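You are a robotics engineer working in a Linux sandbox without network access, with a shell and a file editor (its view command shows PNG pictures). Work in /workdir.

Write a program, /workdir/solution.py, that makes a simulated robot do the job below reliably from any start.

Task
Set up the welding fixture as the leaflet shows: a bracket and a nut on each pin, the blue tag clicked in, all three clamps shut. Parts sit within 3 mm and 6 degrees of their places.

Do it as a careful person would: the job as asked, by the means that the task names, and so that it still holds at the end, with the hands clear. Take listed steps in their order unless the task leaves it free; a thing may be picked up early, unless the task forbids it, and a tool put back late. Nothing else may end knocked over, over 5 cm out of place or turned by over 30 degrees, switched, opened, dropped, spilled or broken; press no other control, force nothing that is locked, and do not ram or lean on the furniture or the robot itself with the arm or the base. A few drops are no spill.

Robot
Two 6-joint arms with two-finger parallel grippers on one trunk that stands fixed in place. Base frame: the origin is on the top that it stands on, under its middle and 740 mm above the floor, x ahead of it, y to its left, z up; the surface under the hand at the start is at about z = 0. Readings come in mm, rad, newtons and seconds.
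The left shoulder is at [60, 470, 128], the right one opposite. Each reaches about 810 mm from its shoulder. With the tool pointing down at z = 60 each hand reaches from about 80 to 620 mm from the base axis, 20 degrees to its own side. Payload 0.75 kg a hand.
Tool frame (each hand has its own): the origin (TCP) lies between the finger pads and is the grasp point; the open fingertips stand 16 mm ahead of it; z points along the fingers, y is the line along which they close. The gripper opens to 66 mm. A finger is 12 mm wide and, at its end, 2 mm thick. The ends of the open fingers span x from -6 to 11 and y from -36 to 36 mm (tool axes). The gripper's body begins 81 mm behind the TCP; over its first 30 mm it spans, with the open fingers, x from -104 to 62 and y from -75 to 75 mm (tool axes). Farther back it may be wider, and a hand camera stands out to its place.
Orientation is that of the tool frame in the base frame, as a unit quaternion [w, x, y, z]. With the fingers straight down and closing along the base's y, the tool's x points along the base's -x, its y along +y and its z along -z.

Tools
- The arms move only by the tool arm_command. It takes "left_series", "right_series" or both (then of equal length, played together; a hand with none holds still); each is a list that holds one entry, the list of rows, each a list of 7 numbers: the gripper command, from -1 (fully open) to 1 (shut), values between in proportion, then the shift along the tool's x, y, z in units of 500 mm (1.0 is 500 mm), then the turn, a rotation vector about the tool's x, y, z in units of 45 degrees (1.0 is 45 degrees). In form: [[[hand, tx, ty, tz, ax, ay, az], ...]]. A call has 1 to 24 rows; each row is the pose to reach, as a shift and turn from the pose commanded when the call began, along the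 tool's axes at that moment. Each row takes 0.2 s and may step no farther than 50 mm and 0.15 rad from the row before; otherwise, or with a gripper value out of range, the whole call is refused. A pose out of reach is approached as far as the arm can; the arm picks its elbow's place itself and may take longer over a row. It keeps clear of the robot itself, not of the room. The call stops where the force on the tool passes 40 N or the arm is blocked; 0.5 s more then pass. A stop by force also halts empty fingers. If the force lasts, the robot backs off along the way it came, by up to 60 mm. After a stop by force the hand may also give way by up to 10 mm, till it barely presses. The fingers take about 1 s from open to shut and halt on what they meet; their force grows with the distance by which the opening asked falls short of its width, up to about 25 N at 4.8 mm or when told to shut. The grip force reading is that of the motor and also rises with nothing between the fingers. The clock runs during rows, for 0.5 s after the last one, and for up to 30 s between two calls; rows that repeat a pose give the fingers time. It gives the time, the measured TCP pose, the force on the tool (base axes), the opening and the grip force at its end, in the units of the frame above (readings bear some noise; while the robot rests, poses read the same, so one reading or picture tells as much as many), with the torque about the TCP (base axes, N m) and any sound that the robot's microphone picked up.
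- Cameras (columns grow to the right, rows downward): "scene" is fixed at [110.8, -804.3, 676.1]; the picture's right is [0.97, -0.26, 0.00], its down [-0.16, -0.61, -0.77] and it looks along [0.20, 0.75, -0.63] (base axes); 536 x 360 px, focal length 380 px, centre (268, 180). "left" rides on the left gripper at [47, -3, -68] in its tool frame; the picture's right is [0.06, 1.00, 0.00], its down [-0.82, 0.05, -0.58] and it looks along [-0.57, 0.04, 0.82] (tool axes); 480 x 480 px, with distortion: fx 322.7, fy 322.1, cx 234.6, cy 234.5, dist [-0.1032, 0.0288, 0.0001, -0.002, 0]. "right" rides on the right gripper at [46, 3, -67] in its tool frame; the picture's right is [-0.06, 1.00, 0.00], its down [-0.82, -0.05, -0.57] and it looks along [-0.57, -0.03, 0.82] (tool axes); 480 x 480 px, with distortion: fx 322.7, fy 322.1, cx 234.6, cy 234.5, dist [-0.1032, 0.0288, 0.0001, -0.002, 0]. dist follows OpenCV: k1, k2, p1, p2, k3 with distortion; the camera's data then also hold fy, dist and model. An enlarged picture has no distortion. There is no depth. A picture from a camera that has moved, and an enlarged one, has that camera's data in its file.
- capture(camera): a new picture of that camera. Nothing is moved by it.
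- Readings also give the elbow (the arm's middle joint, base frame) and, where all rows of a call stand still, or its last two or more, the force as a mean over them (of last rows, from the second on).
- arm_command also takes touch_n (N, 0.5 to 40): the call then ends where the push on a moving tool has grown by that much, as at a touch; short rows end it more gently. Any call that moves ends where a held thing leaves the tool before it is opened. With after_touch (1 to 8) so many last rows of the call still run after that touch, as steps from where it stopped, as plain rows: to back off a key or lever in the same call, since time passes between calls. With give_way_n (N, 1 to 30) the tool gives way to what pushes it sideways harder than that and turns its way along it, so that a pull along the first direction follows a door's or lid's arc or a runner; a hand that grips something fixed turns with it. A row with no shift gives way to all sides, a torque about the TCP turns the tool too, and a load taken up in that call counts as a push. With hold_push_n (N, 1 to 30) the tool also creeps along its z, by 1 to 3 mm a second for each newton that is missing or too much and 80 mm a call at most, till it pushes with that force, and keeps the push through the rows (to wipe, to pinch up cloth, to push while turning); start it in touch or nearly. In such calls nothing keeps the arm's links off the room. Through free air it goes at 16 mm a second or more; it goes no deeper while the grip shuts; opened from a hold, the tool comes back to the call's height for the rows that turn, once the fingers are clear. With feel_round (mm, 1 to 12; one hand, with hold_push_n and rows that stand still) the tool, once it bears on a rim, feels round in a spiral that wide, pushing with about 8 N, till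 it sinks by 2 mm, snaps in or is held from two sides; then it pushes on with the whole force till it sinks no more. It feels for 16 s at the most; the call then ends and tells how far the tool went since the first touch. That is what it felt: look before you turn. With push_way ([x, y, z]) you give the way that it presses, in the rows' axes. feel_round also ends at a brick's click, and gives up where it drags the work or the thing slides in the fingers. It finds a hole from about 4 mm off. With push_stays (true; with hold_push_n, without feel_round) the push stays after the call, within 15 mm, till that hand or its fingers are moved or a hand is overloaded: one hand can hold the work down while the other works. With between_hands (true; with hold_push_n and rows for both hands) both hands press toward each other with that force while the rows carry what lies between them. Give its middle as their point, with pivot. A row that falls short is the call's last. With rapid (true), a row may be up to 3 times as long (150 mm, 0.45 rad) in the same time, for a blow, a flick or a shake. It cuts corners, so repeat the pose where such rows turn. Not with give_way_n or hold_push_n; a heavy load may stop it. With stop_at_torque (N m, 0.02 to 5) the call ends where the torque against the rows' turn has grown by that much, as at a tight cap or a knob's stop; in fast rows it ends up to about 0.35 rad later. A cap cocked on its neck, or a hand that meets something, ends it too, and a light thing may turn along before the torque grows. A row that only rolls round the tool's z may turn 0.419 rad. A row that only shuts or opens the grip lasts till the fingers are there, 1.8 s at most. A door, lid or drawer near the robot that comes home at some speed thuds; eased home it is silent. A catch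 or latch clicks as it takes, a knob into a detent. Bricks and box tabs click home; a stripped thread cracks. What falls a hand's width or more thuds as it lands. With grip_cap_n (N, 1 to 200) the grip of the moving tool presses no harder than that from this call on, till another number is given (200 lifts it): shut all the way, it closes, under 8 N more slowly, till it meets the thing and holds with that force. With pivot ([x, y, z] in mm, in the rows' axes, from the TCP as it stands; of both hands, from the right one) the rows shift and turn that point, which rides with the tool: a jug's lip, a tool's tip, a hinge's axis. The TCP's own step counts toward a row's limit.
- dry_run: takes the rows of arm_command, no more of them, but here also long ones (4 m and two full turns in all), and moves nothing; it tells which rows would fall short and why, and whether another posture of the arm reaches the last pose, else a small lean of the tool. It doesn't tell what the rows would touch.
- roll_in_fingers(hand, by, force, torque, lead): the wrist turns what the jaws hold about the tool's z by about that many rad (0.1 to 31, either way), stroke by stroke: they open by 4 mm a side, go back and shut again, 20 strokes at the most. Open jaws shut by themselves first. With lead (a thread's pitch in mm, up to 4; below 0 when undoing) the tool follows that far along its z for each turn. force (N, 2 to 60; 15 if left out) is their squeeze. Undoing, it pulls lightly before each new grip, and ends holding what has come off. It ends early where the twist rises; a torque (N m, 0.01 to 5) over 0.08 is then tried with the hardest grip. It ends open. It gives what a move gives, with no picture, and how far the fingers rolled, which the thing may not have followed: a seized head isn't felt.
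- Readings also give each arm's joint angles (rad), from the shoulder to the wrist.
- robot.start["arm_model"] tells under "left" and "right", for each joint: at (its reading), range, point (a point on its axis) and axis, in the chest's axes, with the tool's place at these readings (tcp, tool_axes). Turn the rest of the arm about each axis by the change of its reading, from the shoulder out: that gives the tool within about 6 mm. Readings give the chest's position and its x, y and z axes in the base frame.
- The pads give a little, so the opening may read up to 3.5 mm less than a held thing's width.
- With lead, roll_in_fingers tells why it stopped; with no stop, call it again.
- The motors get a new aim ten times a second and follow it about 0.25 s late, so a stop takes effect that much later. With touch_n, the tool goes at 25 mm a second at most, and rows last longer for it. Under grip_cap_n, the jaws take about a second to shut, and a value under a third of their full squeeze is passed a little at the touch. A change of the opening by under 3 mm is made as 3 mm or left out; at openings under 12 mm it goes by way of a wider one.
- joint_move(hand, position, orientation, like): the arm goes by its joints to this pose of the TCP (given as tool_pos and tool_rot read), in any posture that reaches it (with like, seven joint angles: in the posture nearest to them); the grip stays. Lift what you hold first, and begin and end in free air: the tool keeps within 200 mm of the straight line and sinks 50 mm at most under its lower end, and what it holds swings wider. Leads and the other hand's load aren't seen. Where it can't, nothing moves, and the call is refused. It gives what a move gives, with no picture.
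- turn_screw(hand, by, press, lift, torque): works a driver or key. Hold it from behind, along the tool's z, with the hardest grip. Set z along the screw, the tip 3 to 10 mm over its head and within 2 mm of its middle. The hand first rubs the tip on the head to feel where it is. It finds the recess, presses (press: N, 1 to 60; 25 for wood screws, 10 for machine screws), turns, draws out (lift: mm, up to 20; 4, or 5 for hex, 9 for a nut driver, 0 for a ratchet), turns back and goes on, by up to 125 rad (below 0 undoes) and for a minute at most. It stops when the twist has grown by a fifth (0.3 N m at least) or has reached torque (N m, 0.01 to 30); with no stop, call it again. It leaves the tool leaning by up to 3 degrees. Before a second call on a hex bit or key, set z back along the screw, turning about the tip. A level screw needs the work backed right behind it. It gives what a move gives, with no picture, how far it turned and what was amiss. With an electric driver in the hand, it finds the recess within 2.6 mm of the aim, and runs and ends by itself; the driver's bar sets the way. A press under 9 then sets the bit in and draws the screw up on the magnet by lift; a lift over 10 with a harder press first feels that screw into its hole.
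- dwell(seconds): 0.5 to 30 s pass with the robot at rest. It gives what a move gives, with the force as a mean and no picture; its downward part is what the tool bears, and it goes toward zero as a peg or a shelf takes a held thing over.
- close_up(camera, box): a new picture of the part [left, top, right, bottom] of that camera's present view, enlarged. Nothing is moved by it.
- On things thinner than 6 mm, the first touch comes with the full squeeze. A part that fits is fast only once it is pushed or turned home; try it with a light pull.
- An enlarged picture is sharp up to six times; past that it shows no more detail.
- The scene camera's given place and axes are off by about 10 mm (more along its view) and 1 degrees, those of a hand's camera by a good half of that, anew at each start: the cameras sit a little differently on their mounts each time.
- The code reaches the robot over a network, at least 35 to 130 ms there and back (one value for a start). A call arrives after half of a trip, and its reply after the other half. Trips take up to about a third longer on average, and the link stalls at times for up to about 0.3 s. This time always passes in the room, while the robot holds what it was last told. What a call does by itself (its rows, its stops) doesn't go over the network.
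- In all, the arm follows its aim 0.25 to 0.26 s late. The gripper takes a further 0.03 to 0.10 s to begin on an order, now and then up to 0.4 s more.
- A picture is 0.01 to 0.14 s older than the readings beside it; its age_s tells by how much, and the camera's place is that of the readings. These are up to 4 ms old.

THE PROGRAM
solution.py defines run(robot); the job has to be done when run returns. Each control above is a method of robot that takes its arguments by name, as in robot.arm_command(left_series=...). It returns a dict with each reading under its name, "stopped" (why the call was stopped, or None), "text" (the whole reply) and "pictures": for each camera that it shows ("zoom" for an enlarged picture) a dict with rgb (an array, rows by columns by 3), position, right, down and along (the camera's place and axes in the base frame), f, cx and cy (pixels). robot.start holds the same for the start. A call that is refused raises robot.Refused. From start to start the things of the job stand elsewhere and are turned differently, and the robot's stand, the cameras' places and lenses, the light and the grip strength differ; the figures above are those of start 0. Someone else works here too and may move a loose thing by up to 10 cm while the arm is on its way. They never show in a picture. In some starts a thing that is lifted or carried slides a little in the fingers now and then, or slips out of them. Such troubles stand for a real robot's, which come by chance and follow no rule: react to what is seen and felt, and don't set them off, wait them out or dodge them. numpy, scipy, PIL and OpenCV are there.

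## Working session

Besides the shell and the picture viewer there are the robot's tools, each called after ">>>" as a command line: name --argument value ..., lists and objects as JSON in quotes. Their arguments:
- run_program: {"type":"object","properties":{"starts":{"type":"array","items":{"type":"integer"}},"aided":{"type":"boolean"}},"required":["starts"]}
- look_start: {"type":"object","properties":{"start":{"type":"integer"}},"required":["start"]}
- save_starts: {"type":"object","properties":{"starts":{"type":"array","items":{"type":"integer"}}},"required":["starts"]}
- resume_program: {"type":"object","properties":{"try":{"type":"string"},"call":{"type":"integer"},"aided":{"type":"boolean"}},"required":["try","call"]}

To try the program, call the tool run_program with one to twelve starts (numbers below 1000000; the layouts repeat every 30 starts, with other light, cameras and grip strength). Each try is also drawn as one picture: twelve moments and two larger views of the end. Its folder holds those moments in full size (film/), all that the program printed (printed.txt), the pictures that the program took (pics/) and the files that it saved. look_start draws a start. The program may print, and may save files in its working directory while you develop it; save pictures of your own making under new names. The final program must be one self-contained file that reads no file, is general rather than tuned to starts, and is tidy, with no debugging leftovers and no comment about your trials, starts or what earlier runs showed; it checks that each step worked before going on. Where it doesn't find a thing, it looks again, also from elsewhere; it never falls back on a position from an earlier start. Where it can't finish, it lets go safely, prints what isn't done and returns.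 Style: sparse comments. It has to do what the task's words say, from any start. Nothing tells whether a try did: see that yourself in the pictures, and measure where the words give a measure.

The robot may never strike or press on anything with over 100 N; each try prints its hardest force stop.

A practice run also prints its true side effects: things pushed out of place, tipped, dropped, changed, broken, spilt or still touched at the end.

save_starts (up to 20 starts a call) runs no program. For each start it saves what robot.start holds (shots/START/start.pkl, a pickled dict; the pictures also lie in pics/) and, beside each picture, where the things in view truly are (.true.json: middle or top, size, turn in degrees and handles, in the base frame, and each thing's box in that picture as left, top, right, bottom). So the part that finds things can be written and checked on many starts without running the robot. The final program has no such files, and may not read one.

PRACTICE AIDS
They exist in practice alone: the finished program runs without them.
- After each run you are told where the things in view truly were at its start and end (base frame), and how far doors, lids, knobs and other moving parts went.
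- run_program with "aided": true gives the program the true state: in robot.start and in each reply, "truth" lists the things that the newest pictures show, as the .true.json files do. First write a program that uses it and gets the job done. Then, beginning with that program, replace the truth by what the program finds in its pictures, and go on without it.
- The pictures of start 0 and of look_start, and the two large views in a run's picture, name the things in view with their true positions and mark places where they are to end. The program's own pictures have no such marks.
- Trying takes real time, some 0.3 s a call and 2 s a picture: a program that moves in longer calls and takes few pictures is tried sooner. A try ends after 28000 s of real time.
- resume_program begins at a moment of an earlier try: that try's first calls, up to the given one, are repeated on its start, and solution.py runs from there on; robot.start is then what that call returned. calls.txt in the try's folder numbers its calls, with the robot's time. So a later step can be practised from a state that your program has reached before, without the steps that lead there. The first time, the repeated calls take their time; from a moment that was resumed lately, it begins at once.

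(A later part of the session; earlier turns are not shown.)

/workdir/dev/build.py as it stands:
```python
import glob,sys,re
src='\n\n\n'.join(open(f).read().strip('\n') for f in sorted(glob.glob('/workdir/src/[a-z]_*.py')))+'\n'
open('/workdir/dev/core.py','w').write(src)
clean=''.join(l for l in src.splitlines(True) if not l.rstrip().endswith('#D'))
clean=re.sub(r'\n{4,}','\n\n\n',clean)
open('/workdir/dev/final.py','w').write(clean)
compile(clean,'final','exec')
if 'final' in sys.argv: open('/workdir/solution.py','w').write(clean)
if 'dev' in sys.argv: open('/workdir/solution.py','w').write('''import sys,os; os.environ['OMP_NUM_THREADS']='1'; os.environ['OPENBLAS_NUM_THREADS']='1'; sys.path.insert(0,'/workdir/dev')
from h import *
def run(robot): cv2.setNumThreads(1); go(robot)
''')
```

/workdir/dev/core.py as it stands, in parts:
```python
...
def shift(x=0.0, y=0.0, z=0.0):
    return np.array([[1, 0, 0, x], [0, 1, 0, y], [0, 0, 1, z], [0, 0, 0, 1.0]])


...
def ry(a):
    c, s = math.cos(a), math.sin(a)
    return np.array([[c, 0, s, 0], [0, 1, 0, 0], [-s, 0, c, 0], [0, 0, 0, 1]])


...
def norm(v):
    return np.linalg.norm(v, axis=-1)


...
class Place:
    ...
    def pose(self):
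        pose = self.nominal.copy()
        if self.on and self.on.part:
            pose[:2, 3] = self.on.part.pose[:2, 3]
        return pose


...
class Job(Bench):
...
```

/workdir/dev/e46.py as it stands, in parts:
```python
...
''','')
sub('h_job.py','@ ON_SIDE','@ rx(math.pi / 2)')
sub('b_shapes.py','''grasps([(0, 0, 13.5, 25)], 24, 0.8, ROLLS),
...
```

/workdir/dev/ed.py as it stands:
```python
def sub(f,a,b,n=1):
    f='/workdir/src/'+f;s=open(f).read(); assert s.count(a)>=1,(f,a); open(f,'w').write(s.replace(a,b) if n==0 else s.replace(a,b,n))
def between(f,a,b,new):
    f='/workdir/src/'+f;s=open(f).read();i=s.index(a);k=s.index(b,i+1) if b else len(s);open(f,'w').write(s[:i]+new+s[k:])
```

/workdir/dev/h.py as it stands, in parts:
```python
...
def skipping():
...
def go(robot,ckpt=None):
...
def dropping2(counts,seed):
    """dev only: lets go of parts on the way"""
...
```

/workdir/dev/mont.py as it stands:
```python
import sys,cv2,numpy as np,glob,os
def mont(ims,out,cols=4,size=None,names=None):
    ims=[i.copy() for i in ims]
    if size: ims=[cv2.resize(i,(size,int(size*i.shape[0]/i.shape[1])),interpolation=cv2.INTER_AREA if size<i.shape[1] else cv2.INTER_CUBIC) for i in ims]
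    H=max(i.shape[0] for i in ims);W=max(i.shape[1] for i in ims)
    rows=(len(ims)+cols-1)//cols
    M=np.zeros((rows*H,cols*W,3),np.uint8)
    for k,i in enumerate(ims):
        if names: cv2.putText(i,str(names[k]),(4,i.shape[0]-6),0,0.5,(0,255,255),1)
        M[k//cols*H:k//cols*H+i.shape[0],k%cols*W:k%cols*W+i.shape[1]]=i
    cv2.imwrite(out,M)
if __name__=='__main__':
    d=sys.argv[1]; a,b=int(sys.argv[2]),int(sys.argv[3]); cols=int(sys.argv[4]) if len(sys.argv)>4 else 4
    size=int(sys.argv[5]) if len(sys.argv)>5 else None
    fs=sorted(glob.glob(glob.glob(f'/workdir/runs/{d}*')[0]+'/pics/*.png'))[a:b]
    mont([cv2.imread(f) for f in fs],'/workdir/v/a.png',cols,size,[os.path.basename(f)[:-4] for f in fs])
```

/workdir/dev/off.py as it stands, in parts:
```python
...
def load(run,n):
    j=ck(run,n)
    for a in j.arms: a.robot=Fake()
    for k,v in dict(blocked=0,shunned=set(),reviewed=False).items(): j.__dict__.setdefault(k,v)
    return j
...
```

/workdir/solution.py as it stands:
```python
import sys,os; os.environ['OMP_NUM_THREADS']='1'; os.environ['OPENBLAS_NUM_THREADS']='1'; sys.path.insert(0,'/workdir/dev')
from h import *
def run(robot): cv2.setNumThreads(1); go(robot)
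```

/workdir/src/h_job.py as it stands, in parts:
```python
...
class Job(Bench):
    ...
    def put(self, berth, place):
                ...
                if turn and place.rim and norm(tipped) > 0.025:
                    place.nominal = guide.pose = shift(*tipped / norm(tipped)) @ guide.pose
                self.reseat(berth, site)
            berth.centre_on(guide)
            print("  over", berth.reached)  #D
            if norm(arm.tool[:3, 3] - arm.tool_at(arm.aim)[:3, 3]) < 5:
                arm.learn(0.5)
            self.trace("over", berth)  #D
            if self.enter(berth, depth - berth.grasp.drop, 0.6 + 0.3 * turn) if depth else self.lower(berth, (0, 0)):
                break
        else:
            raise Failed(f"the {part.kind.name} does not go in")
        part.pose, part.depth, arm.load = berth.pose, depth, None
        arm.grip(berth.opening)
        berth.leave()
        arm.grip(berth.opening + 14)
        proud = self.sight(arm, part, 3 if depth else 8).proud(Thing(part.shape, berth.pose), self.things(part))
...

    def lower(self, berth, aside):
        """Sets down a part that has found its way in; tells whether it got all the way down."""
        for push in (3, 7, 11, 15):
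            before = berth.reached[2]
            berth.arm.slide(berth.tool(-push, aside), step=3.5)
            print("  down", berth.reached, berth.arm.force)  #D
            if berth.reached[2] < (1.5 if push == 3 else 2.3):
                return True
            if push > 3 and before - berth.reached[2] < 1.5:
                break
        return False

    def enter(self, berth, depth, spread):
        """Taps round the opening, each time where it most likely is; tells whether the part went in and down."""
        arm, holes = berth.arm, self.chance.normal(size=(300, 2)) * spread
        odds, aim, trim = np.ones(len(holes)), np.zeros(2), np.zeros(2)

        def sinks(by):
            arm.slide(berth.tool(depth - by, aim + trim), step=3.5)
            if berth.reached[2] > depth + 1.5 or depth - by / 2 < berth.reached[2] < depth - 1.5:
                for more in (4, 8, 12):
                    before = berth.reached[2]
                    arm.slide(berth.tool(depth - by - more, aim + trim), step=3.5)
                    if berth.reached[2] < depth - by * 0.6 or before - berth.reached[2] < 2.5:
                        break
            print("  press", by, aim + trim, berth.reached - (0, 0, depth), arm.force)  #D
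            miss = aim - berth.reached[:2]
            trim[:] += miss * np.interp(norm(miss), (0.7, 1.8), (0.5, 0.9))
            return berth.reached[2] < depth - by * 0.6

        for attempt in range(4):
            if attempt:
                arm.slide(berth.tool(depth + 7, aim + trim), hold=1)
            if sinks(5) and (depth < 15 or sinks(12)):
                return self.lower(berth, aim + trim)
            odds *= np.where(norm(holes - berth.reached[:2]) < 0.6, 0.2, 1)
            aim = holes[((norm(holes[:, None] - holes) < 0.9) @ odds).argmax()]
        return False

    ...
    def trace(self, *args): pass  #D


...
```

```bash
cd /workdir/dev; python3 - <<'EOF'
from ed import *
sub('h_job.py','''    def lower(self, berth, aside):''','''    def lower(self, berth, aside=(0, 0), slack=2.3):''')
sub('h_job.py','''(1.5 if push == 3 else 2.3)''','''(1.5 if push == 3 else slack)''')
sub('h_job.py','''else self.lower(berth, (0, 0)):''','''else self.lower(berth):''')
sub('h_job.py','''return self.lower(berth, aim + trim)''','''return self.lower(berth, aim + trim, 1.7 + spread)''')
EOF
python3 build.py; python3 - <<'EOF'
import glob,os,pickle,numpy as np
for run in sorted(glob.glob('/workdir/runs/0[3-9]*_*')):
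    if not os.path.exists(run+'/trace.txt') or not os.path.exists(run+'/log.pkl'): continue
    sol=open(run+'/solution.py').read()
    if 'dropping' in sol or "go(robot,(" in sol: continue
    L=[l.rstrip() for l in open(run+'/trace.txt') if 'ckpt' not in l]
    log=None
    for i,l in enumerate(L):
        if 'left the tool' in l:
            log=log or pickle.load(open(run+'/log.pkl','rb'))
            mv=[x for x in L[:i] if ' move ' in x][-1].split()
            g=int(L[i-1].split()[0]);n=int(l.split()[0]);s=mv[3]
            a,b=(np.array(log[k][2][s+'_tool_pos']) for k in (g,n))
            print(os.path.basename(run),mv[2],n-g,'dt %.1f'%(log[n][2]['time']-log[g][2]['time']),'up %.0f'%(b-a)[2],'aside %.0f'%np.linalg.norm((b-a)[:2]),l.split('stopped in')[1][:7])
EOF
```

```text
039_start1 electrode 1 dt 3.2 up 70 aside 10  row 11
040_start1 bracket 2 dt 4.2 up 120 aside 4  row 5 
040_start4 bracket 2 dt 4.6 up 89 aside 37  row 6 
041_start15 block 2 dt 4.8 up 73 aside 114  row 7 
041_start8 electrode 1 dt 2.6 up 44 aside 0  row 8 
046_start4 electrode 1 dt 2.3 up 38 aside 0  row 7 
046_start5 electrode 3 dt 7.8 up 92 aside 96  row 12
048_start47 electrode 1 dt 2.1 up 29 aside 13  row 6 
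048_start58 block 3 dt 4.9 up 61 aside 1  row 1 
048_start61 bracket 1 dt 2.2 up 37 aside 1  row 6 
048_start87 tag 1 dt 2.0 up 26 aside 8  row 6 
051_start100 block 3 dt 7.6 up 167 aside 44  row 11
051_start106 bracket 1 dt 2.6 up 47 aside 2  row 8 
051_start110 electrode 1 dt 2.7 up 48 aside 1  row 8 
057_start112 bracket 1 dt 2.2 up 38 aside 2  row 6 
057_start118 block 1 dt 2.4 up 44 aside 1  row 7 
057_start123 block 3 dt 6.8 up 103 aside 14  row 8 
057_start123 block 3 dt 6.3 up 61 aside 0  row 5 
057_start123 block 1 dt 2.3 up 41 aside 2  row 7 
059_start128 electrode 1 dt 2.2 up 35 aside 1  row 6 
061_start139 electrode 1 dt 2.5 up 45 aside 2  row 8 
061_start141 block 1 dt 2.2 up 34 aside 2  row 6 
061_start141 bracket 1 dt 2.5 up 45 aside 1  row 8 
```

```bash
cd /workdir; rm -rf runs/00[3-9]_* runs/0[12]?_*; cat > solution.py <<'EOF'
import sys,os; os.environ['OMP_NUM_THREADS']='1'; os.environ['OPENBLAS_NUM_THREADS']='1'; sys.path.insert(0,'/workdir/dev')
from h import *
def run(robot):
    cv2.setNumThreads(1)
    seed=int(abs(sum(robot.start['left_tool_pos']))*1000)%9973
    dropping2({'bracket':3,'block':2,'electrode':1,'tag':1},seed);skipping();Job.shut=lambda j,l:setattr(l,'pose',shift(*l.pose[:3,3])@ry(-math.pi/2));Job.review=lambda j:setattr(j,'reviewed',True)
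    go(robot)
EOF
```

```text
(no output)
```

>>> run_program --starts '[100,102,104,106,108,110,112,114]'

```text
start 100: the program ran to its end; ended at 1251 s after 742 calls; force stops 0; side effects: none; picture: runs/062_start100/film.png
truly, at the start (base frame, mm): copper electrode middle [87.0, -75.0, 15.0], turned -171.0 degrees; black locating pin middle [248.0, -243.0, 31.0], turned -103.0 degrees; white rest block middle [95.0, -250.0, 21.0], turned 11.0 degrees; bracket blank middle [167.0, 311.0, 17.0], turned -107.0 degrees; weld nut middle [256.0, -208.0, 24.0], turned -103.0 degrees; copper electrode middle [524.0, -201.0, 15.0], turned 155.0 degrees; black locating pin middle [307.0, -256.0, 31.0], turned -103.0 degrees; white rest block middle [359.0, -511.0, 21.0], turned 49.0 degrees; bracket blank middle [289.0, 296.0, 17.0], turned -98.0 degrees; weld nut middle [315.0, -221.0, 24.0], turned -103.0 degrees; copper electrode middle [372.0, -377.0, 15.0], turned -92.0 degrees; black locating pin middle [366.0, -269.0, 31.0], turned -103.0 degrees; white rest block middle [555.0, -304.0, 21.0], turned 108.0 degrees; bracket blank middle [491.0, 348.0, 17.0], turned 135.0 degrees; weld nut middle [373.0, -234.0, 24.0], turned -103.0 degrees; blue data tag middle [497.0, 45.0, 13.0], turned 21.0 degrees
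truly, at the end (base frame, mm): black locating pin middle [296.0, 100.0, 35.0], turned -101.0 degrees; white rest block middle [370.0, 100.0, 29.0], turned -90.0 degrees; bracket blank middle [203.0, 211.0, 26.0], turned -116.0 degrees; copper electrode middle [295.0, 1.0, 23.0], turned -174.0 degrees; black locating pin middle [295.0, 1.0, 35.0], turned -90.0 degrees; white rest block middle [370.0, -99.0, 29.0], turned -90.0 degrees; bracket blank middle [287.0, 217.0, 28.0], turned -95.0 degrees; weld nut middle [295.0, 1.0, 42.0], turned -90.0 degrees; copper electrode middle [295.0, -99.0, 23.0], turned -46.0 degrees; black locating pin middle [295.0, -99.0, 35.0], turned -75.0 degrees; white rest block middle [370.0, 1.0, 29.0], turned 90.0 degrees; bracket blank middle [311.0, 99.0, 55.0], turned -180.0 degrees; weld nut middle [295.0, -98.0, 42.0], turned -90.0 degrees; blue data tag middle [233.0, -50.0, 21.0], turned 21.0 degrees; right red clamp middle [454.0, -100.0, 79.0], turned to 90.0 degrees (shut 0.0, open 90.0); pin and nut holder middle [310.0, -240.0, 13.0], turned -103.0 degrees
truly, parts that move: middle red clamp turns from 0 (shut) to 90 (open) degrees: 90 at the start, 90 to 90 on the way, 90 at the end; right red clamp turns from 0 (shut) to 90 (open) degrees: 90 at the start, 90 to 90 on the way, 90 at the end; left red clamp turns from 0 (shut) to 90 (open) degrees: 90 at the start, 90 to 90 on the way, 90 at the end
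130 trouble: DROPPED tag 4 [124.  49. 176.]
130 trouble: the held thing left the tool
190 trouble: DROPPED electrode 1 [ 228. -200.  155.]
190 trouble: the held thing left the tool
359 trouble: DROPPED block 7 [ -94. -114.  128.]
359 trouble: the held thing left the tool
377 trouble: DROPPED block 2 [  29. -480.  123.]
377 trouble: the held thing left the tool
466 trouble: DROPPED bracket 2 [  1. 256. 116.]
466 trouble: the held thing left the tool
484 trouble: DROPPED bracket 7 [-24. 151. 119.]
484 trouble: the held thing left the tool
532 trouble: DROPPED bracket 7 [-32. 132. 115.]
532 trouble: the held thing left the tool
533 trouble: SKIP bracket
565 trouble: the bracket is not in its place
592 trouble: the bracket is not in its place
621 trouble: the bracket is not where it was
631 trouble: the bracket is not where it was
640 trouble: the bracket is not where it was
643 trouble: SKIP bracket
659 trouble: the nut has slid too far in the fingers
742 The fixture is set up.

start 102: the program ran to its end; ended at 1456 s after 1350 calls; force stops 0; side effects: none; picture: runs/062_start102/film.png
truly, at the start (base frame, mm): copper electrode middle [93.0, -170.0, 15.0], turned -56.0 degrees; black locating pin middle [283.0, -245.0, 31.0], turned -88.0 degrees; white rest block middle [461.0, -148.0, 21.0], turned -17.0 degrees; bracket blank middle [60.0, 276.0, 17.0], turned 157.0 degrees; weld nut middle [282.0, -209.0, 24.0], turned -88.0 degrees; copper electrode middle [133.0, -69.0, 15.0], turned -134.0 degrees; black locating pin middle [343.0, -243.0, 31.0], turned -88.0 degrees; white rest block middle [141.0, -294.0, 21.0], turned 23.0 degrees; bracket blank middle [208.0, 363.0, 17.0], turned -94.0 degrees; weld nut middle [342.0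, -207.0, 24.0], turned -88.0 degrees; copper electrode middle [257.0, -308.0, 15.0], turned 33.0 degrees; black locating pin middle [403.0, -242.0, 31.0], turned -88.0 degrees; white rest block middle [613.0, -322.0, 21.0], turned 11.0 degrees; bracket blank middle [360.0, 406.0, 17.0], turned 71.0 degrees; weld nut middle [402.0, -206.0, 24.0], turned -88.0 degrees; blue data tag middle [157.0, 16.0, 13.0], turned -68.0 degrees
truly, at the end (base frame, mm): black locating pin middle [296.0, -49.0, 35.0], turned -75.0 degrees; white rest block middle [371.0, 151.0, 29.0], turned 90.0 degrees; bracket blank middle [93.0, 148.0, 17.0], turned 161.0 degrees; weld nut middle [295.0, -49.0, 42.0], turned -90.0 degrees; white rest block middle [371.0, 50.0, 29.0], turned -90.0 degrees; bracket blank middle [309.0, 50.0, 55.0], turned -180.0 degrees; weld nut middle [295.0, 51.0, 45.0], turned 151.0 degrees; copper electrode middle [295.0, -49.0, 23.0], turned 48.0 degrees; black locating pin middle [295.0, 151.0, 35.0], turned -75.0 degrees; white rest block middle [370.0, -49.0, 29.0], turned 90.0 degrees; bracket blank middle [309.0, 151.0, 55.0], turned 180.0 degrees; blue data tag middle [233.0, 0.0, 21.0], turned -63.0 degrees; right red clamp middle [454.0, -50.0, 79.0], turned to 90.0 degrees (shut 0.0, open 90.0); middle red clamp middle [454.0, 50.0, 79.0], turned to 90.0 degrees (shut 0.0, open 90.0); pin and nut holder middle [341.0, -226.0, 13.0], turned -89.0 degrees; left red clamp middle [454.0, 150.0, 79.0], turned to 90.0 degrees (shut 0.0, open 90.0)
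truly, parts that move: right red clamp turns from 0 (shut) to 90 (open) degrees: 90 at the start, 90 to 90 on the way, 90 at the end; middle red clamp turns from 0 (shut) to 90 (open) degrees: 90 at the start, 90 to 90 on the way, 90 at the end; left red clamp turns from 0 (shut) to 90 (open) degrees: 90 at the start, 90 to 90 on the way, 90 at the end
139 trouble: DROPPED tag 3 [-61. -53.  87.]
139 trouble: the held thing left the tool
184 trouble: the electrode is not where it was
204 trouble: DROPPED electrode 2 [-111. -158.  101.]
204 trouble: the held thing left the tool
445 trouble: DROPPED block 9 [ -99. -290.  210.]
445 trouble: the held thing left the tool
575 trouble: DROPPED block 5 [-169. -293.  126.]
575 trouble: the held thing left the tool
1088 trouble: DROPPED bracket 8 [-150.   22.  182.]
1088 trouble: the held thing left the tool
1159 trouble: DROPPED bracket 4 [-14. 210. 142.]
1159 trouble: the held thing left the tool
1173 trouble: stopped in row 8 (left hand): the held thing left the tool; the commanded pose is now the measured one
1176 trouble: SKIP bracket
1189 trouble: DROPPED bracket 1 [ 11. 348. 124.]
1189 trouble: the held thing left the tool
1350 The fixture is set up.

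start 104: the program ran to its end; ended at 1532 s after 940 calls; force stops 1, the hardest at 52 N; side effects: none; picture: runs/062_start104/film.png
truly, at the start (base frame, mm): copper electrode middle [205.0, -283.0, 15.0], turned 72.0 degrees; black locating pin middle [307.0, -245.0, 31.0], turned -105.0 degrees; white rest block middle [507.0, -360.0, 21.0], turned 91.0 degrees; bracket blank middle [181.0, 266.0, 17.0], turned -48.0 degrees; weld nut middle [316.0, -210.0, 24.0], turned -105.0 degrees; copper electrode middle [505.0, -189.0, 15.0], turned -15.0 degrees; black locating pin middle [365.0, -261.0, 31.0], turned -105.0 degrees; white rest block middle [381.0, -360.0, 21.0], turned -61.0 degrees; bracket blank middle [360.0, 301.0, 17.0], turned -77.0 degrees; weld nut middle [374.0, -226.0, 24.0], turned -105.0 degrees; black locating pin middle [423.0, -277.0, 31.0], turned -105.0 degrees; white rest block middle [108.0, -98.0, 21.0], turned 76.0 degrees; bracket blank middle [486.0, 199.0, 17.0], turned 88.0 degrees; weld nut middle [432.0, -242.0, 24.0], turned -105.0 degrees; blue data tag middle [624.0, -212.0, 13.0], turned -51.0 degrees; pin and nut holder middle [369.0, -243.0, 13.0], turned -105.0 degrees
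truly, at the end (base frame, mm): copper electrode middle [295.0, 1.0, 23.0], turned 73.0 degrees; white rest block middle [370.0, -101.0, 29.0], turned -90.0 degrees; bracket blank middle [197.0, 207.0, 26.0], turned -27.0 degrees; black locating pin middle [296.0, 1.0, 35.0], turned -75.0 degrees; white rest block middle [370.0, -1.0, 29.0], turned -90.0 degrees; bracket blank middle [309.0, 99.0, 55.0], turned -179.0 degrees; weld nut middle [296.0, 1.0, 42.0], turned -90.0 degrees; copper electrode middle [295.0, -99.0, 23.0], turned 89.0 degrees; black locating pin middle [295.0, -99.0, 35.0], turned -74.0 degrees; white rest block middle [370.0, 100.0, 29.0], turned 91.0 degrees; bracket blank middle [495.0, 202.0, 14.0], turned 123.0 degrees; weld nut middle [295.0, -98.0, 42.0], turned -90.0 degrees; blue data tag middle [233.0, -50.0, 21.0], turned 21.0 degrees; right red clamp middle [454.0, -100.0, 79.0], turned to 90.0 degrees (shut 0.0, open 90.0); middle red clamp middle [454.0, 0.0, 79.0], turned to 90.0 degrees (shut 0.0, open 90.0); pin and nut holder middle [368.0, -244.0, 13.0], turned -105.0 degrees
truly, parts that move: right red clamp turns from 0 (shut) to 90 (open) degrees: 90 at the start, 90 to 90 on the way, 90 at the end; middle red clamp turns from 0 (shut) to 90 (open) degrees: 90 at the start, 90 to 90 on the way, 90 at the end; left red clamp turns from 0 (shut) to 90 (open) degrees: 90 at the start, 90 to 90 on the way, 90 at the end
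140 trouble: DROPPED tag 9 [ 209. -122.  189.]
140 trouble: the held thing left the tool
246 trouble: DROPPED electrode 2 [  -4. -393.  116.]
246 trouble: the held thing left the tool
470 trouble: DROPPED block 8 [ 156. -308.  190.]
470 trouble: the held thing left the tool
489 trouble: DROPPED block 9 [  82. -283.  197.]
489 trouble: the held thing left the tool
592 trouble: the block lies another way
639 trouble: DROPPED bracket 3 [154. 137. 182.]
639 trouble: the held thing left the tool
656 trouble: DROPPED bracket 8 [ 74.  64. 181.]
656 trouble: the held thing left the tool
790 trouble: not found: bracket
791 trouble: SKIP bracket
804 trouble: DROPPED bracket 6 [-114.  188.  226.]
804 trouble: the held thing left the tool
816 trouble: stopped in row 9 (left hand): the force on the tool passed its limit at 52 N (the readings are from after the stop); the commanded pose is now the measured one
829 trouble: the bracket is not in the fingers
832 trouble: SKIP bracket
940 The fixture is set up.

start 106: the program ran to its end; ended at 1315 s after 981 calls; force stops 0; side effects: none; picture: runs/062_start106/film.png
truly, at the start (base frame, mm): copper electrode middle [385.0, -113.0, 15.0], turned 2.0 degrees; black locating pin middle [186.0, -160.0, 31.0], turned -91.0 degrees; white rest block middle [130.0, -214.0, 21.0], turned 4.0 degrees; bracket blank middle [222.0, 469.0, 17.0], turned 74.0 degrees; weld nut middle [187.0, -124.0, 24.0], turned -91.0 degrees; copper electrode middle [550.0, -226.0, 15.0], turned -108.0 degrees; black locating pin middle [246.0, -161.0, 31.0], turned -91.0 degrees; white rest block middle [398.0, -190.0, 21.0], turned 16.0 degrees; bracket blank middle [337.0, 420.0, 17.0], turned -89.0 degrees; weld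 nut middle [247.0, -125.0, 24.0], turned -91.0 degrees; copper electrode middle [134.0, 11.0, 15.0], turned 180.0 degrees; black locating pin middle [306.0, -162.0, 31.0], turned -91.0 degrees; white rest block middle [264.0, -371.0, 21.0], turned -161.0 degrees; bracket blank middle [483.0, 495.0, 17.0], turned 122.0 degrees; weld nut middle [307.0, -126.0, 24.0], turned -91.0 degrees; blue data tag middle [418.0, -362.0, 13.0], turned 84.0 degrees
truly, at the end (base frame, mm): copper electrode middle [295.0, 101.0, 23.0], turned 32.0 degrees; white rest block middle [370.0, 100.0, 29.0], turned 90.0 degrees; bracket blank middle [308.0, 1.0, 55.0], turned 179.0 degrees; white rest block middle [370.0, 201.0, 29.0], turned 90.0 degrees; bracket blank middle [323.0, 410.0, 17.0], turned -115.0 degrees; weld nut middle [295.0, 101.0, 42.0], turned -90.0 degrees; black locating pin middle [294.0, 1.0, 35.0], turned -89.0 degrees; white rest block middle [370.0, 0.0, 29.0], turned 90.0 degrees; bracket blank middle [309.0, 200.0, 55.0], turned 180.0 degrees; weld nut middle [294.0, 1.0, 45.0], turned -90.0 degrees; blue data tag middle [233.0, 50.0, 21.0], turned 147.0 degrees; right red clamp middle [454.0, 0.0, 79.0], turned to 90.0 degrees (shut 0.0, open 90.0); pin and nut holder middle [245.0, -144.0, 13.0], turned -92.0 degrees; middle red clamp middle [454.0, 100.0, 79.0], turned to 90.0 degrees (shut 0.0, open 90.0); left red clamp middle [454.0, 200.0, 79.0], turned to 90.0 degrees (shut 0.0, open 90.0); leaflet middle [646.0, 104.0, 133.0], turned -95.0 degrees
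truly, parts that move: left red clamp turns from 0 (shut) to 90 (open) degrees: 90 at the start, 90 to 90 on the way, 90 at the end; middle red clamp turns from 0 (shut) to 90 (open) degrees: 90 at the start, 90 to 90 on the way, 90 at the end; right red clamp turns from 0 (shut) to 90 (open) degrees: 90 at the start, 90 to 90 on the way, 90 at the end
148 trouble: DROPPED tag 7 [ 128. -293.  121.]
148 trouble: the held thing left the tool
198 trouble: DROPPED electrode 3 [ 229. -278.  139.]
198 trouble: the held thing left the tool
374 trouble: DROPPED block 1 [-126. -278.  114.]
374 trouble: the held thing left the tool
391 trouble: DROPPED block 5 [ -74. -212.  119.]
391 trouble: the held thing left the tool
676 trouble: the bracket is not where it was
772 trouble: DROPPED bracket 2 [-11. 356. 116.]
772 trouble: the held thing left the tool
830 trouble: DROPPED bracket 9 [ 16. 230. 124.]
830 trouble: the held thing left the tool
831 trouble: SKIP bracket
844 trouble: DROPPED bracket 6 [-43. 329. 129.]
844 trouble: the held thing left the tool
981 The fixture is set up.

start 108: the program ran to its end; ended at 1226 s after 844 calls; force stops 0; side effects: none; picture: runs/062_start108/film.png
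truly, at the start (base frame, mm): copper electrode middle [170.0, -169.0, 15.0], turned 2.0 degrees; black locating pin middle [268.0, -207.0, 31.0], turned -94.0 degrees; white rest block middle [50.0, -212.0, 21.0], turned -19.0 degrees; bracket blank middle [65.0, 153.0, 17.0], turned -115.0 degrees; weld nut middle [270.0, -171.0, 24.0], turned -94.0 degrees; copper electrode middle [456.0, -213.0, 15.0], turned 150.0 degrees; black locating pin middle [328.0, -212.0, 31.0], turned -94.0 degrees; white rest block middle [374.0, -427.0, 21.0], turned -85.0 degrees; bracket blank middle [342.0, 359.0, 17.0], turned -97.0 degrees; weld nut middle [330.0, -176.0, 24.0], turned -94.0 degrees; copper electrode middle [478.0, -15.0, 15.0], turned -7.0 degrees; black locating pin middle [387.0, -216.0, 31.0], turned -94.0 degrees; white rest block middle [406.0, -356.0, 21.0], turned 180.0 degrees; bracket blank middle [464.0, 340.0, 17.0], turned 92.0 degrees; weld nut middle [390.0, -180.0, 24.0], turned -94.0 degrees; blue data tag middle [474.0, -145.0, 13.0], turned 61.0 degrees
truly, at the end (base frame, mm): black locating pin middle [295.0, 150.0, 35.0], turned 60.0 degrees; white rest block middle [370.0, 150.0, 29.0], turned -90.0 degrees; bracket blank middle [60.0, 150.0, 17.0], turned -117.0 degrees; weld nut middle [296.0, 149.0, 45.0], turned -90.0 degrees; copper electrode middle [295.0, -49.0, 23.0], turned -180.0 degrees; white rest block middle [370.0, -49.0, 29.0], turned 90.0 degrees; bracket blank middle [310.0, 50.0, 55.0], turned 180.0 degrees; weld nut middle [296.0, 51.0, 45.0], turned -30.0 degrees; copper electrode middle [294.0, 150.0, 23.0], turned 9.0 degrees; black locating pin middle [296.0, -49.0, 35.0], turned -75.0 degrees; white rest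 block middle [370.0, 50.0, 29.0], turned 90.0 degrees; bracket blank middle [310.0, 149.0, 55.0], turned 180.0 degrees; weld nut middle [295.0, -50.0, 42.0], turned -90.0 degrees; blue data tag middle [233.0, 0.0, 21.0], turned 106.0 degrees; right red clamp middle [454.0, -50.0, 79.0], turned to 90.0 degrees (shut 0.0, open 90.0); pin and nut holder middle [327.0, -196.0, 13.0], turned -94.0 degrees
truly, parts that move: right red clamp turns from 0 (shut) to 90 (open) degrees: 90 at the start, 90 to 90 on the way, 90 at the end
137 trouble: DROPPED tag 7 [ 106. -126.  180.]
137 trouble: the held thing left the tool
192 trouble: DROPPED electrode 8 [-22. -30.  99.]
192 trouble: the held thing left the tool
380 trouble: DROPPED block 6 [-270. -283.  188.]
380 trouble: the held thing left the tool
502 trouble: DROPPED block 1 [-280. -271.  103.]
502 trouble: the held thing left the tool
657 trouble: DROPPED bracket 6 [-185.   57.  189.]
657 trouble: the held thing left the tool
674 trouble: DROPPED bracket 4 [-208.   92.  184.]
674 trouble: the held thing left the tool
691 trouble: DROPPED bracket 3 [-220.  109.  178.]
691 trouble: the held thing left the tool
692 trouble: SKIP bracket
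844 The fixture is set up.

start 110: the program ran to its end; ended at 1191 s after 879 calls; force stops 0; side effects: none; picture: runs/062_start110/film.png
truly, at the start (base frame, mm): copper electrode middle [85.0, -286.0, 15.0], turned -123.0 degrees; white rest block middle [284.0, -360.0, 21.0], turned 151.0 degrees; bracket blank middle [110.0, 184.0, 17.0], turned 81.0 degrees; copper electrode middle [74.0, -105.0, 15.0], turned 61.0 degrees; black locating pin middle [311.0, -248.0, 31.0], turned -88.0 degrees; white rest block middle [514.0, -276.0, 21.0], turned 7.0 degrees; bracket blank middle [329.0, 344.0, 17.0], turned 93.0 degrees; weld nut middle [310.0, -212.0, 24.0], turned -88.0 degrees; copper electrode middle [475.0, -493.0, 15.0], turned -151.0 degrees; black locating pin middle [371.0, -246.0, 31.0], turned -88.0 degrees; white rest block middle [524.0, -389.0, 21.0], turned -164.0 degrees; bracket blank middle [586.0, 353.0, 17.0], turned 105.0 degrees; weld nut middle [370.0, -210.0, 24.0], turned -88.0 degrees; blue data tag middle [466.0, -203.0, 13.0], turned -36.0 degrees; pin and nut holder middle [311.0, -230.0, 13.0], turned -88.0 degrees; right red clamp middle [454.0, -100.0, 79.0], turned to 90.0 degrees (shut 0.0, open 90.0)
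truly, at the end (base frame, mm): copper electrode middle [295.0, 1.0, 23.0], turned -153.0 degrees; black locating pin middle [296.0, -99.0, 35.0], turned -74.0 degrees; white rest block middle [370.0, 1.0, 29.0], turned 90.0 degrees; bracket blank middle [310.0, -99.0, 55.0], turned 179.0 degrees; weld nut middle [296.0, -99.0, 45.0], turned -90.0 degrees; copper electrode middle [295.0, 100.0, 23.0], turned -14.0 degrees; black locating pin middle [295.0, 1.0, 35.0], turned -74.0 degrees; white rest block middle [531.0, -282.0, 21.0], turned 9.0 degrees; bracket blank middle [310.0, 0.0, 55.0], turned 180.0 degrees; weld nut middle [295.0, 2.0, 45.0], turned -90.0 degrees; white rest block middle [370.0, -100.0, 29.0], turned -90.0 degrees; bracket blank middle [477.0, 383.0, 17.0], turned 104.0 degrees; blue data tag middle [233.0, -49.0, 21.0], turned -33.0 degrees; right red clamp middle [454.0, -100.0, 79.0], turned to 90.0 degrees (shut 0.0, open 90.0); pin and nut holder middle [310.0, -231.0, 13.0], turned -87.0 degrees; middle red clamp middle [454.0, 0.0, 79.0], turned to 90.0 degrees (shut 0.0, open 90.0)
truly, parts that move: right red clamp turns from 0 (shut) to 90 (open) degrees: 90 at the start, 90 to 90 on the way, 90 at the end; middle red clamp turns from 0 (shut) to 90 (open) degrees: 90 at the start, 90 to 90 on the way, 90 at the end; left red clamp turns from 0 (shut) to 90 (open) degrees: 90 at the start, 90 to 90 on the way, 90 at the end
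144 trouble: DROPPED tag 5 [ 136. -159.  181.]
144 trouble: the held thing left the tool
221 trouble: DROPPED electrode 6 [ 173. -350.  110.]
221 trouble: the held thing left the tool
603 trouble: DROPPED block 1 [ 214. -275.  154.]
603 trouble: the held thing left the tool
613 trouble: the block lies another way
629 trouble: DROPPED block 5 [ 207. -268.  221.]
629 trouble: the held thing left the tool
630 trouble: SKIP block
694 trouble: DROPPED bracket 7 [152. 291. 132.]
694 trouble: the held thing left the tool
711 trouble: DROPPED bracket 7 [ 25. 160. 115.]
711 trouble: the held thing left the tool
728 trouble: DROPPED bracket 3 [143. 332. 127.]
728 trouble: the held thing left the tool
729 trouble: SKIP bracket
879 The fixture is set up.

start 112: the program ran to its end; ended at 1083 s after 646 calls; force stops 0; side effects: none; picture: runs/062_start112/film.png
truly, at the start (base frame, mm): copper electrode middle [125.0, -86.0, 15.0], turned 136.0 degrees; white rest block middle [600.0, -300.0, 21.0], turned -24.0 degrees; bracket blank middle [160.0, 235.0, 17.0], turned -2.0 degrees; copper electrode middle [288.0, -462.0, 15.0], turned -106.0 degrees; white rest block middle [153.0, -259.0, 21.0], turned 95.0 degrees; bracket blank middle [380.0, 360.0, 17.0], turned -173.0 degrees; copper electrode middle [494.0, -273.0, 15.0], turned -8.0 degrees; white rest block middle [366.0, -461.0, 21.0], turned -60.0 degrees; bracket blank middle [474.0, 206.0, 17.0], turned -67.0 degrees; weld nut middle [348.0, -266.0, 24.0], turned -119.0 degrees; blue data tag middle [522.0, -13.0, 13.0], turned 117.0 degrees; middle red clamp middle [454.0, 0.0, 79.0], turned to 90.0 degrees (shut 0.0, open 90.0); left red clamp middle [454.0, 100.0, 79.0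], turned to 90.0 degrees (shut 0.0, open 90.0); right red clamp middle [454.0, -100.0, 79.0], turned to 90.0 degrees (shut 0.0, open 90.0); pin and nut holder middle [286.0, -253.0, 13.0], turned -119.0 degrees; leaflet middle [658.0, -5.0, 133.0], turned -89.0 degrees
truly, at the end (base frame, mm): white rest block middle [370.0, 1.0, 29.0], turned 90.0 degrees; bracket blank middle [310.0, 0.0, 55.0], turned 179.0 degrees; copper electrode middle [295.0, -100.0, 23.0], turned -19.0 degrees; black locating pin middle [295.0, 1.0, 35.0], turned -105.0 degrees; white rest block middle [370.0, 100.0, 29.0], turned -90.0 degrees; bracket blank middle [309.0, 99.0, 55.0], turned -179.0 degrees; weld nut middle [296.0, 2.0, 45.0], turned -90.0 degrees; copper electrode middle [295.0, 1.0, 23.0], turned 23.0 degrees; black locating pin middle [296.0, -100.0, 35.0], turned -90.0 degrees; white rest block middle [370.0, -100.0, 29.0], turned -90.0 degrees; bracket blank middle [478.0, 204.0, 17.0], turned -69.0 degrees; weld nut middle [296.0, -100.0, 42.0], turned -90.0 degrees; blue data tag middle [519.0, -77.0, 12.0], turned 170.0 degrees; right red clamp middle [454.0, -100.0, 79.0], turned to 90.0 degrees (shut 0.0, open 90.0); pin and nut holder middle [285.0, -254.0, 13.0], turned -119.0 degrees; middle red clamp middle [454.0, 0.0, 79.0], turned to 90.0 degrees (shut 0.0, open 90.0)
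truly, parts that move: middle red clamp turns from 0 (shut) to 90 (open) degrees: 90 at the start, 90 to 90 on the way, 90 at the end; left red clamp turns from 0 (shut) to 90 (open) degrees: 90 at the start, 90 to 90 on the way, 90 at the end; right red clamp turns from 0 (shut) to 90 (open) degrees: 90 at the start, 90 to 90 on the way, 90 at the end
143 trouble: DROPPED tag 8 [147. -73. 207.]
143 trouble: the held thing left the tool
148 trouble: no hand can bring the tag to its place
149 trouble: no hand can bring the tag to its place
150 trouble: SKIP tag
163 trouble: DROPPED electrode 6 [  58. -333.  126.]
163 trouble: the held thing left the tool
202 trouble: stopped in row 6 (right hand): the held thing left the tool; the commanded pose is now the measured one
356 trouble: DROPPED block 7 [-119. -184.  182.]
356 trouble: the held thing left the tool
374 trouble: DROPPED block 3 [-136. -229.  179.]
374 trouble: the held thing left the tool
471 trouble: DROPPED bracket 3 [169. 216. 183.]
471 trouble: the held thing left the tool
488 trouble: DROPPED bracket 4 [164. 196. 180.]
488 trouble: the held thing left the tool
506 trouble: DROPPED bracket 2 [180. 218. 168.]
506 trouble: the held thing left the tool
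507 trouble: SKIP bracket
646 The fixture is set up.

start 114: the program ran to its end; ended at 1185 s after 1093 calls; force stops 0; side effects: none; picture: runs/062_start114/film.png
truly, at the start (base frame, mm): copper electrode middle [397.0, -200.0, 15.0], turned 53.0 degrees; black locating pin middle [190.0, -184.0, 31.0], turned -91.0 degrees; white rest block middle [35.0, -255.0, 21.0], turned -67.0 degrees; bracket blank middle [79.0, 263.0, 17.0], turned -73.0 degrees; copper electrode middle [475.0, -283.0, 15.0], turned 56.0 degrees; black locating pin middle [250.0, -185.0, 31.0], turned -91.0 degrees; white rest block middle [436.0, -119.0, 21.0], turned -87.0 degrees; bracket blank middle [303.0, 322.0, 17.0], turned -106.0 degrees; weld nut middle [251.0, -149.0, 24.0], turned -91.0 degrees; copper electrode middle [324.0, -245.0, 15.0], turned 67.0 degrees; black locating pin middle [310.0, -186.0, 31.0], turned -91.0 degrees; white rest block middle [393.0, -348.0, 21.0], turned 21.0 degrees; bracket blank middle [553.0, 347.0, 17.0], turned -38.0 degrees; weld nut middle [310.0, -150.0, 24.0], turned -91.0 degrees; blue data tag middle [291.0, -352.0, 13.0], turned -143.0 degrees; middle red clamp middle [404.0, 50.0, 79.0], turned to 90.0 degrees (shut 0.0, open 90.0)
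truly, at the end (base frame, mm): copper electrode middle [245.0, 151.0, 23.0], turned 123.0 degrees; black locating pin middle [245.0, 151.0, 35.0], turned -120.0 degrees; white rest block middle [320.0, 50.0, 29.0], turned 90.0 degrees; bracket blank middle [81.0, 254.0, 17.0], turned -76.0 degrees; copper electrode middle [245.0, -50.0, 23.0], turned 86.0 degrees; white rest block middle [320.0, 150.0, 29.0], turned -90.0 degrees; bracket blank middle [259.0, 151.0, 55.0], turned -180.0 degrees; weld nut middle [246.0, 52.0, 45.0], turned -90.0 degrees; black locating pin middle [245.0, -50.0, 35.0], turned -76.0 degrees; white rest block middle [320.0, -50.0, 29.0], turned -90.0 degrees; bracket blank middle [261.0, 52.0, 55.0], turned 180.0 degrees; weld nut middle [246.0, -49.0, 42.0], turned -30.0 degrees; blue data tag middle [183.0, 0.0, 21.0], turned -105.0 degrees; pin and nut holder middle [250.0, -168.0, 13.0], turned -91.0 degrees; right red clamp middle [404.0, -50.0, 79.0], turned to 90.0 degrees (shut 0.0, open 90.0); middle red clamp middle [404.0, 50.0, 79.0], turned to 90.0 degrees (shut 0.0, open 90.0)
truly, parts that move: middle red clamp turns from 0 (shut) to 90 (open) degrees: 90 at the start, 90 to 90 on the way, 90 at the end; left red clamp turns from 0 (shut) to 90 (open) degrees: 90 at the start, 90 to 90 on the way, 90 at the end; right red clamp turns from 0 (shut) to 90 (open) degrees: 90 at the start, 90 to 90 on the way, 90 at the end
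139 trouble: DROPPED tag 7 [  63. -244.  129.]
139 trouble: the held thing left the tool
193 trouble: DROPPED electrode 8 [ 145. -130.  193.]
193 trouble: the held thing left the tool
376 trouble: DROPPED block 7 [-202. -307.  199.]
376 trouble: the held thing left the tool
714 trouble: DROPPED block 4 [-137. -284.  122.]
714 trouble: the held thing left the tool
916 trouble: DROPPED bracket 6 [246. 325. 231.]
916 trouble: the held thing left the tool
933 trouble: DROPPED bracket 8 [138. 198. 155.]
933 trouble: the held thing left the tool
958 trouble: DROPPED bracket 2 [-141.  141.   97.]
958 trouble: the held thing left the tool
959 trouble: SKIP bracket
1093 The fixture is set up.
```

```bash
cd /workdir/dev; awk '$1>=532 && $1<=645' ../runs/062_start100/trace.txt | grep  "#\|trouble\|move\|grip" | cut -c1-100 | head -50; awk '$1>=656 && $1<=835' ../runs/062_start104/trace.txt | grep  "#\|trouble\|move\|grip" | cut -c1-100 | awk 'NR<8 || NR>48' | head -40
```

```text
532 trouble: DROPPED bracket 7 [-32.0 132.0 115.0]
532 trouble: the held thing left the tool
533 trouble: SKIP bracket
533 move bracket left True 0.01 0
536 #103 take bracket l [-1.1 -0.6 -0.6 0.0 -0.0 -0.8] 197 0.89 1.00 x1.4
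539 #104 take bracket l [0.0 0.2 -0.2 0.0 -0.0 -0.0] 198 0.85 1.00 x1.4
541   grip bracket [-1.3 -0.3 -0.2 -0.1 0.1 0.2] 56.3
545 #105 load bracket l [0.3 -0.2 1.2 -0.2 -0.4 -0.6] 193 0.81 1.00 x1.0
545 #106 under pin l [-0.0 0.0 0.0 0.0 0.0 0.0] 0 0.00 1.00 x1.0
548 #107 load bracket l [0.1 -0.2 -0.2 -0.1 -0.1 -0.3] 193 0.87 1.00 x1.0
548 #108 under pin l [-0.0 0.0 0.0 0.0 0.0 0.0] 0 0.00 1.00 x1.0
555 #109 load bracket l [0.2 -1.0 0.1 -0.0 -1.5 -1.3] 193 0.79 1.00 x1.0
555 #110 under pin l [-0.0 0.0 0.0 0.0 0.0 0.0] 0 0.00 1.00 x1.0
565 #111 take bracket l [-0.2 1.8 0.2 -0.0 0.0 -0.0] 172 0.66 1.00 x1.6
565 trouble: the bracket is not in its place
567 move bracket left True 0.02 0
570 #112 take bracket l [-1.3 0.0 0.2 -0.0 0.0 -0.0] 173 0.58 1.00 x1.5
573 #113 take bracket l [0.6 -0.4 0.5 -0.0 0.0 -0.1] 166 0.65 1.00 x1.4
576   grip bracket [0.8 0.6 0.2 -0.3 0.2 -0.2] 56.3
580 #114 load bracket l [0.2 -0.4 2.8 -0.1 -1.7 0.3] 191 0.86 0.99 x1.0
580 #115 under pin l [-0.0 0.0 0.0 0.0 0.0 0.0] 0 0.00 1.00 x1.0
583 #116 load bracket l [0.2 -0.2 0.0 0.0 0.1 -0.8] 191 0.83 1.00 x1.0
583 #117 under pin l [-0.0 0.0 0.0 0.0 0.0 0.0] 0 0.00 1.00 x1.0
592 #118 take bracket l [-0.9 1.8 0.1 -0.0 0.0 0.4] 166 0.63 1.00 x1.6
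592 trouble: the bracket is not in its place
593 move bracket left True 0.02 0
596 #119 take bracket l [0.3 -0.2 0.3 -0.0 0.0 -0.1] 166 0.61 1.00 x1.5
599 #120 take bracket l [0.3 -0.1 0.3 0.0 0.0 -0.2] 170 0.62 1.00 x1.4
602   grip bracket [-0.5 0.3 1.8 -0.0 0.2 -0.1] 56.7
606 #121 load bracket l [0.2 -1.7 3.4 -0.3 -1.7 -1.5] 192 0.82 0.99 x1.0
606 #122 under pin l [-0.0 0.0 0.0 0.0 0.0 0.0] 0 0.00 1.00 x1.0
609 #123 load bracket l [0.3 0.0 0.2 -0.1 -0.1 -0.3] 192 0.83 0.99 x1.0
609 #124 under pin l [-0.0 0.0 0.0 0.0 0.0 0.0] 0 0.00 1.00 x1.0
618 #125 take bracket l [-1.3 0.5 0.2 -0.0 0.0 -0.1] 155 0.65 1.00 x1.6
618 move bracket left False 0.22 9
621 #126 take bracket l [0.3 -0.2 0.2 0.0 -0.0 2.1] 236 0.42 1.00 x1.4
621 trouble: the bracket is not where it was
628 #127 search l []
628 move bracket left False 0.07 0
631 #128 take bracket l [0.6 -1.2 0.1 -0.0 -0.0 -2.8] 238 0.50 0.98 x1.3
631 trouble: the bracket is not where it was
637 #129 search l []
637 move bracket left False 0.2 9
640 #130 take bracket l [1.2 -0.9 -0.4 -0.0 -0.0 -1.1] 236 0.44 1.00 x1.4
640 trouble: the bracket is not where it was
643 trouble: SKIP bracket
643 move nut right True 1.69 17
656 trouble: DROPPED bracket 8 [74.0 64.0 181.0]
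656 trouble: the held thing left the tool
661 #106 search l ['bracket']
664 #107 search l ['bracket']
670 #108 top bracket l [0.0 -0.0 0.0 0.0 0.0 0.0] 176 0.43 1.00 x1.2
673 #109 top bracket l [0.0 0.0 0.0 0.0 0.0 0.0] 192 0.47 1.00 x1.2
676 #110 top bracket l [0.0 0.0 0.0 0.0 0.0 0.0] 198 0.35 0.78 x1.3
795 #149 take bracket l [-0.3 1.4 0.1 0.0 0.0 -1.2] 225 0.88 0.97 x1.3
798 #150 take bracket l [0.4 0.1 -0.1 -0.0 0.0 -0.2] 225 0.86 0.97 x1.2
800   grip bracket [0.7 0.0 0.4 0.1 0.1 -0.2] 56.1
804 trouble: DROPPED bracket 6 [-114.0 188.0 226.0]
804 trouble: the held thing left the tool
809 #151 search l []
809 move bracket left True 0.03 0
812 #152 take bracket l [6.7 -3.9 0.5 -0.0 0.0 -2.5] 232 0.54 0.96 x1.3
815 #153 take bracket l [0.5 -1.0 0.1 -0.0 -0.0 -0.5] 226 0.61 0.96 x1.2
816 trouble: stopped in row 9 (left hand): the force on the tool passed its limit at 52 N (the readi
819 move bracket left True 0.08 0
824 #154 take bracket l [-6.3 -1.6 0.2 -0.0 0.0 -1.5] 193 0.59 0.97 x1.2
827 #155 take bracket l [0.2 -0.1 0.2 -0.0 -0.0 -0.2] 181 0.54 0.98 x1.0
829   grip bracket [0.3 -0.2 -0.3 -0.1 0.2 -0.1] 61.4
829 trouble: the bracket is not in the fingers
832 trouble: SKIP bracket
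832 move bracket left True 0.13 9
```

```bash
cd /workdir/dev; python3 - <<'EOF'
from h import *
g=lambda r,k:cv2.imread(f'/workdir/runs/062_start{r}/tr_{k:03d}.jpg')
mont([g(100,k) for k in (111,118,126,127)]+[g(104,k) for k in (106,109,151,153)],'/workdir/v/a.png',4,400)
EOF
```

```text
(no output)
```

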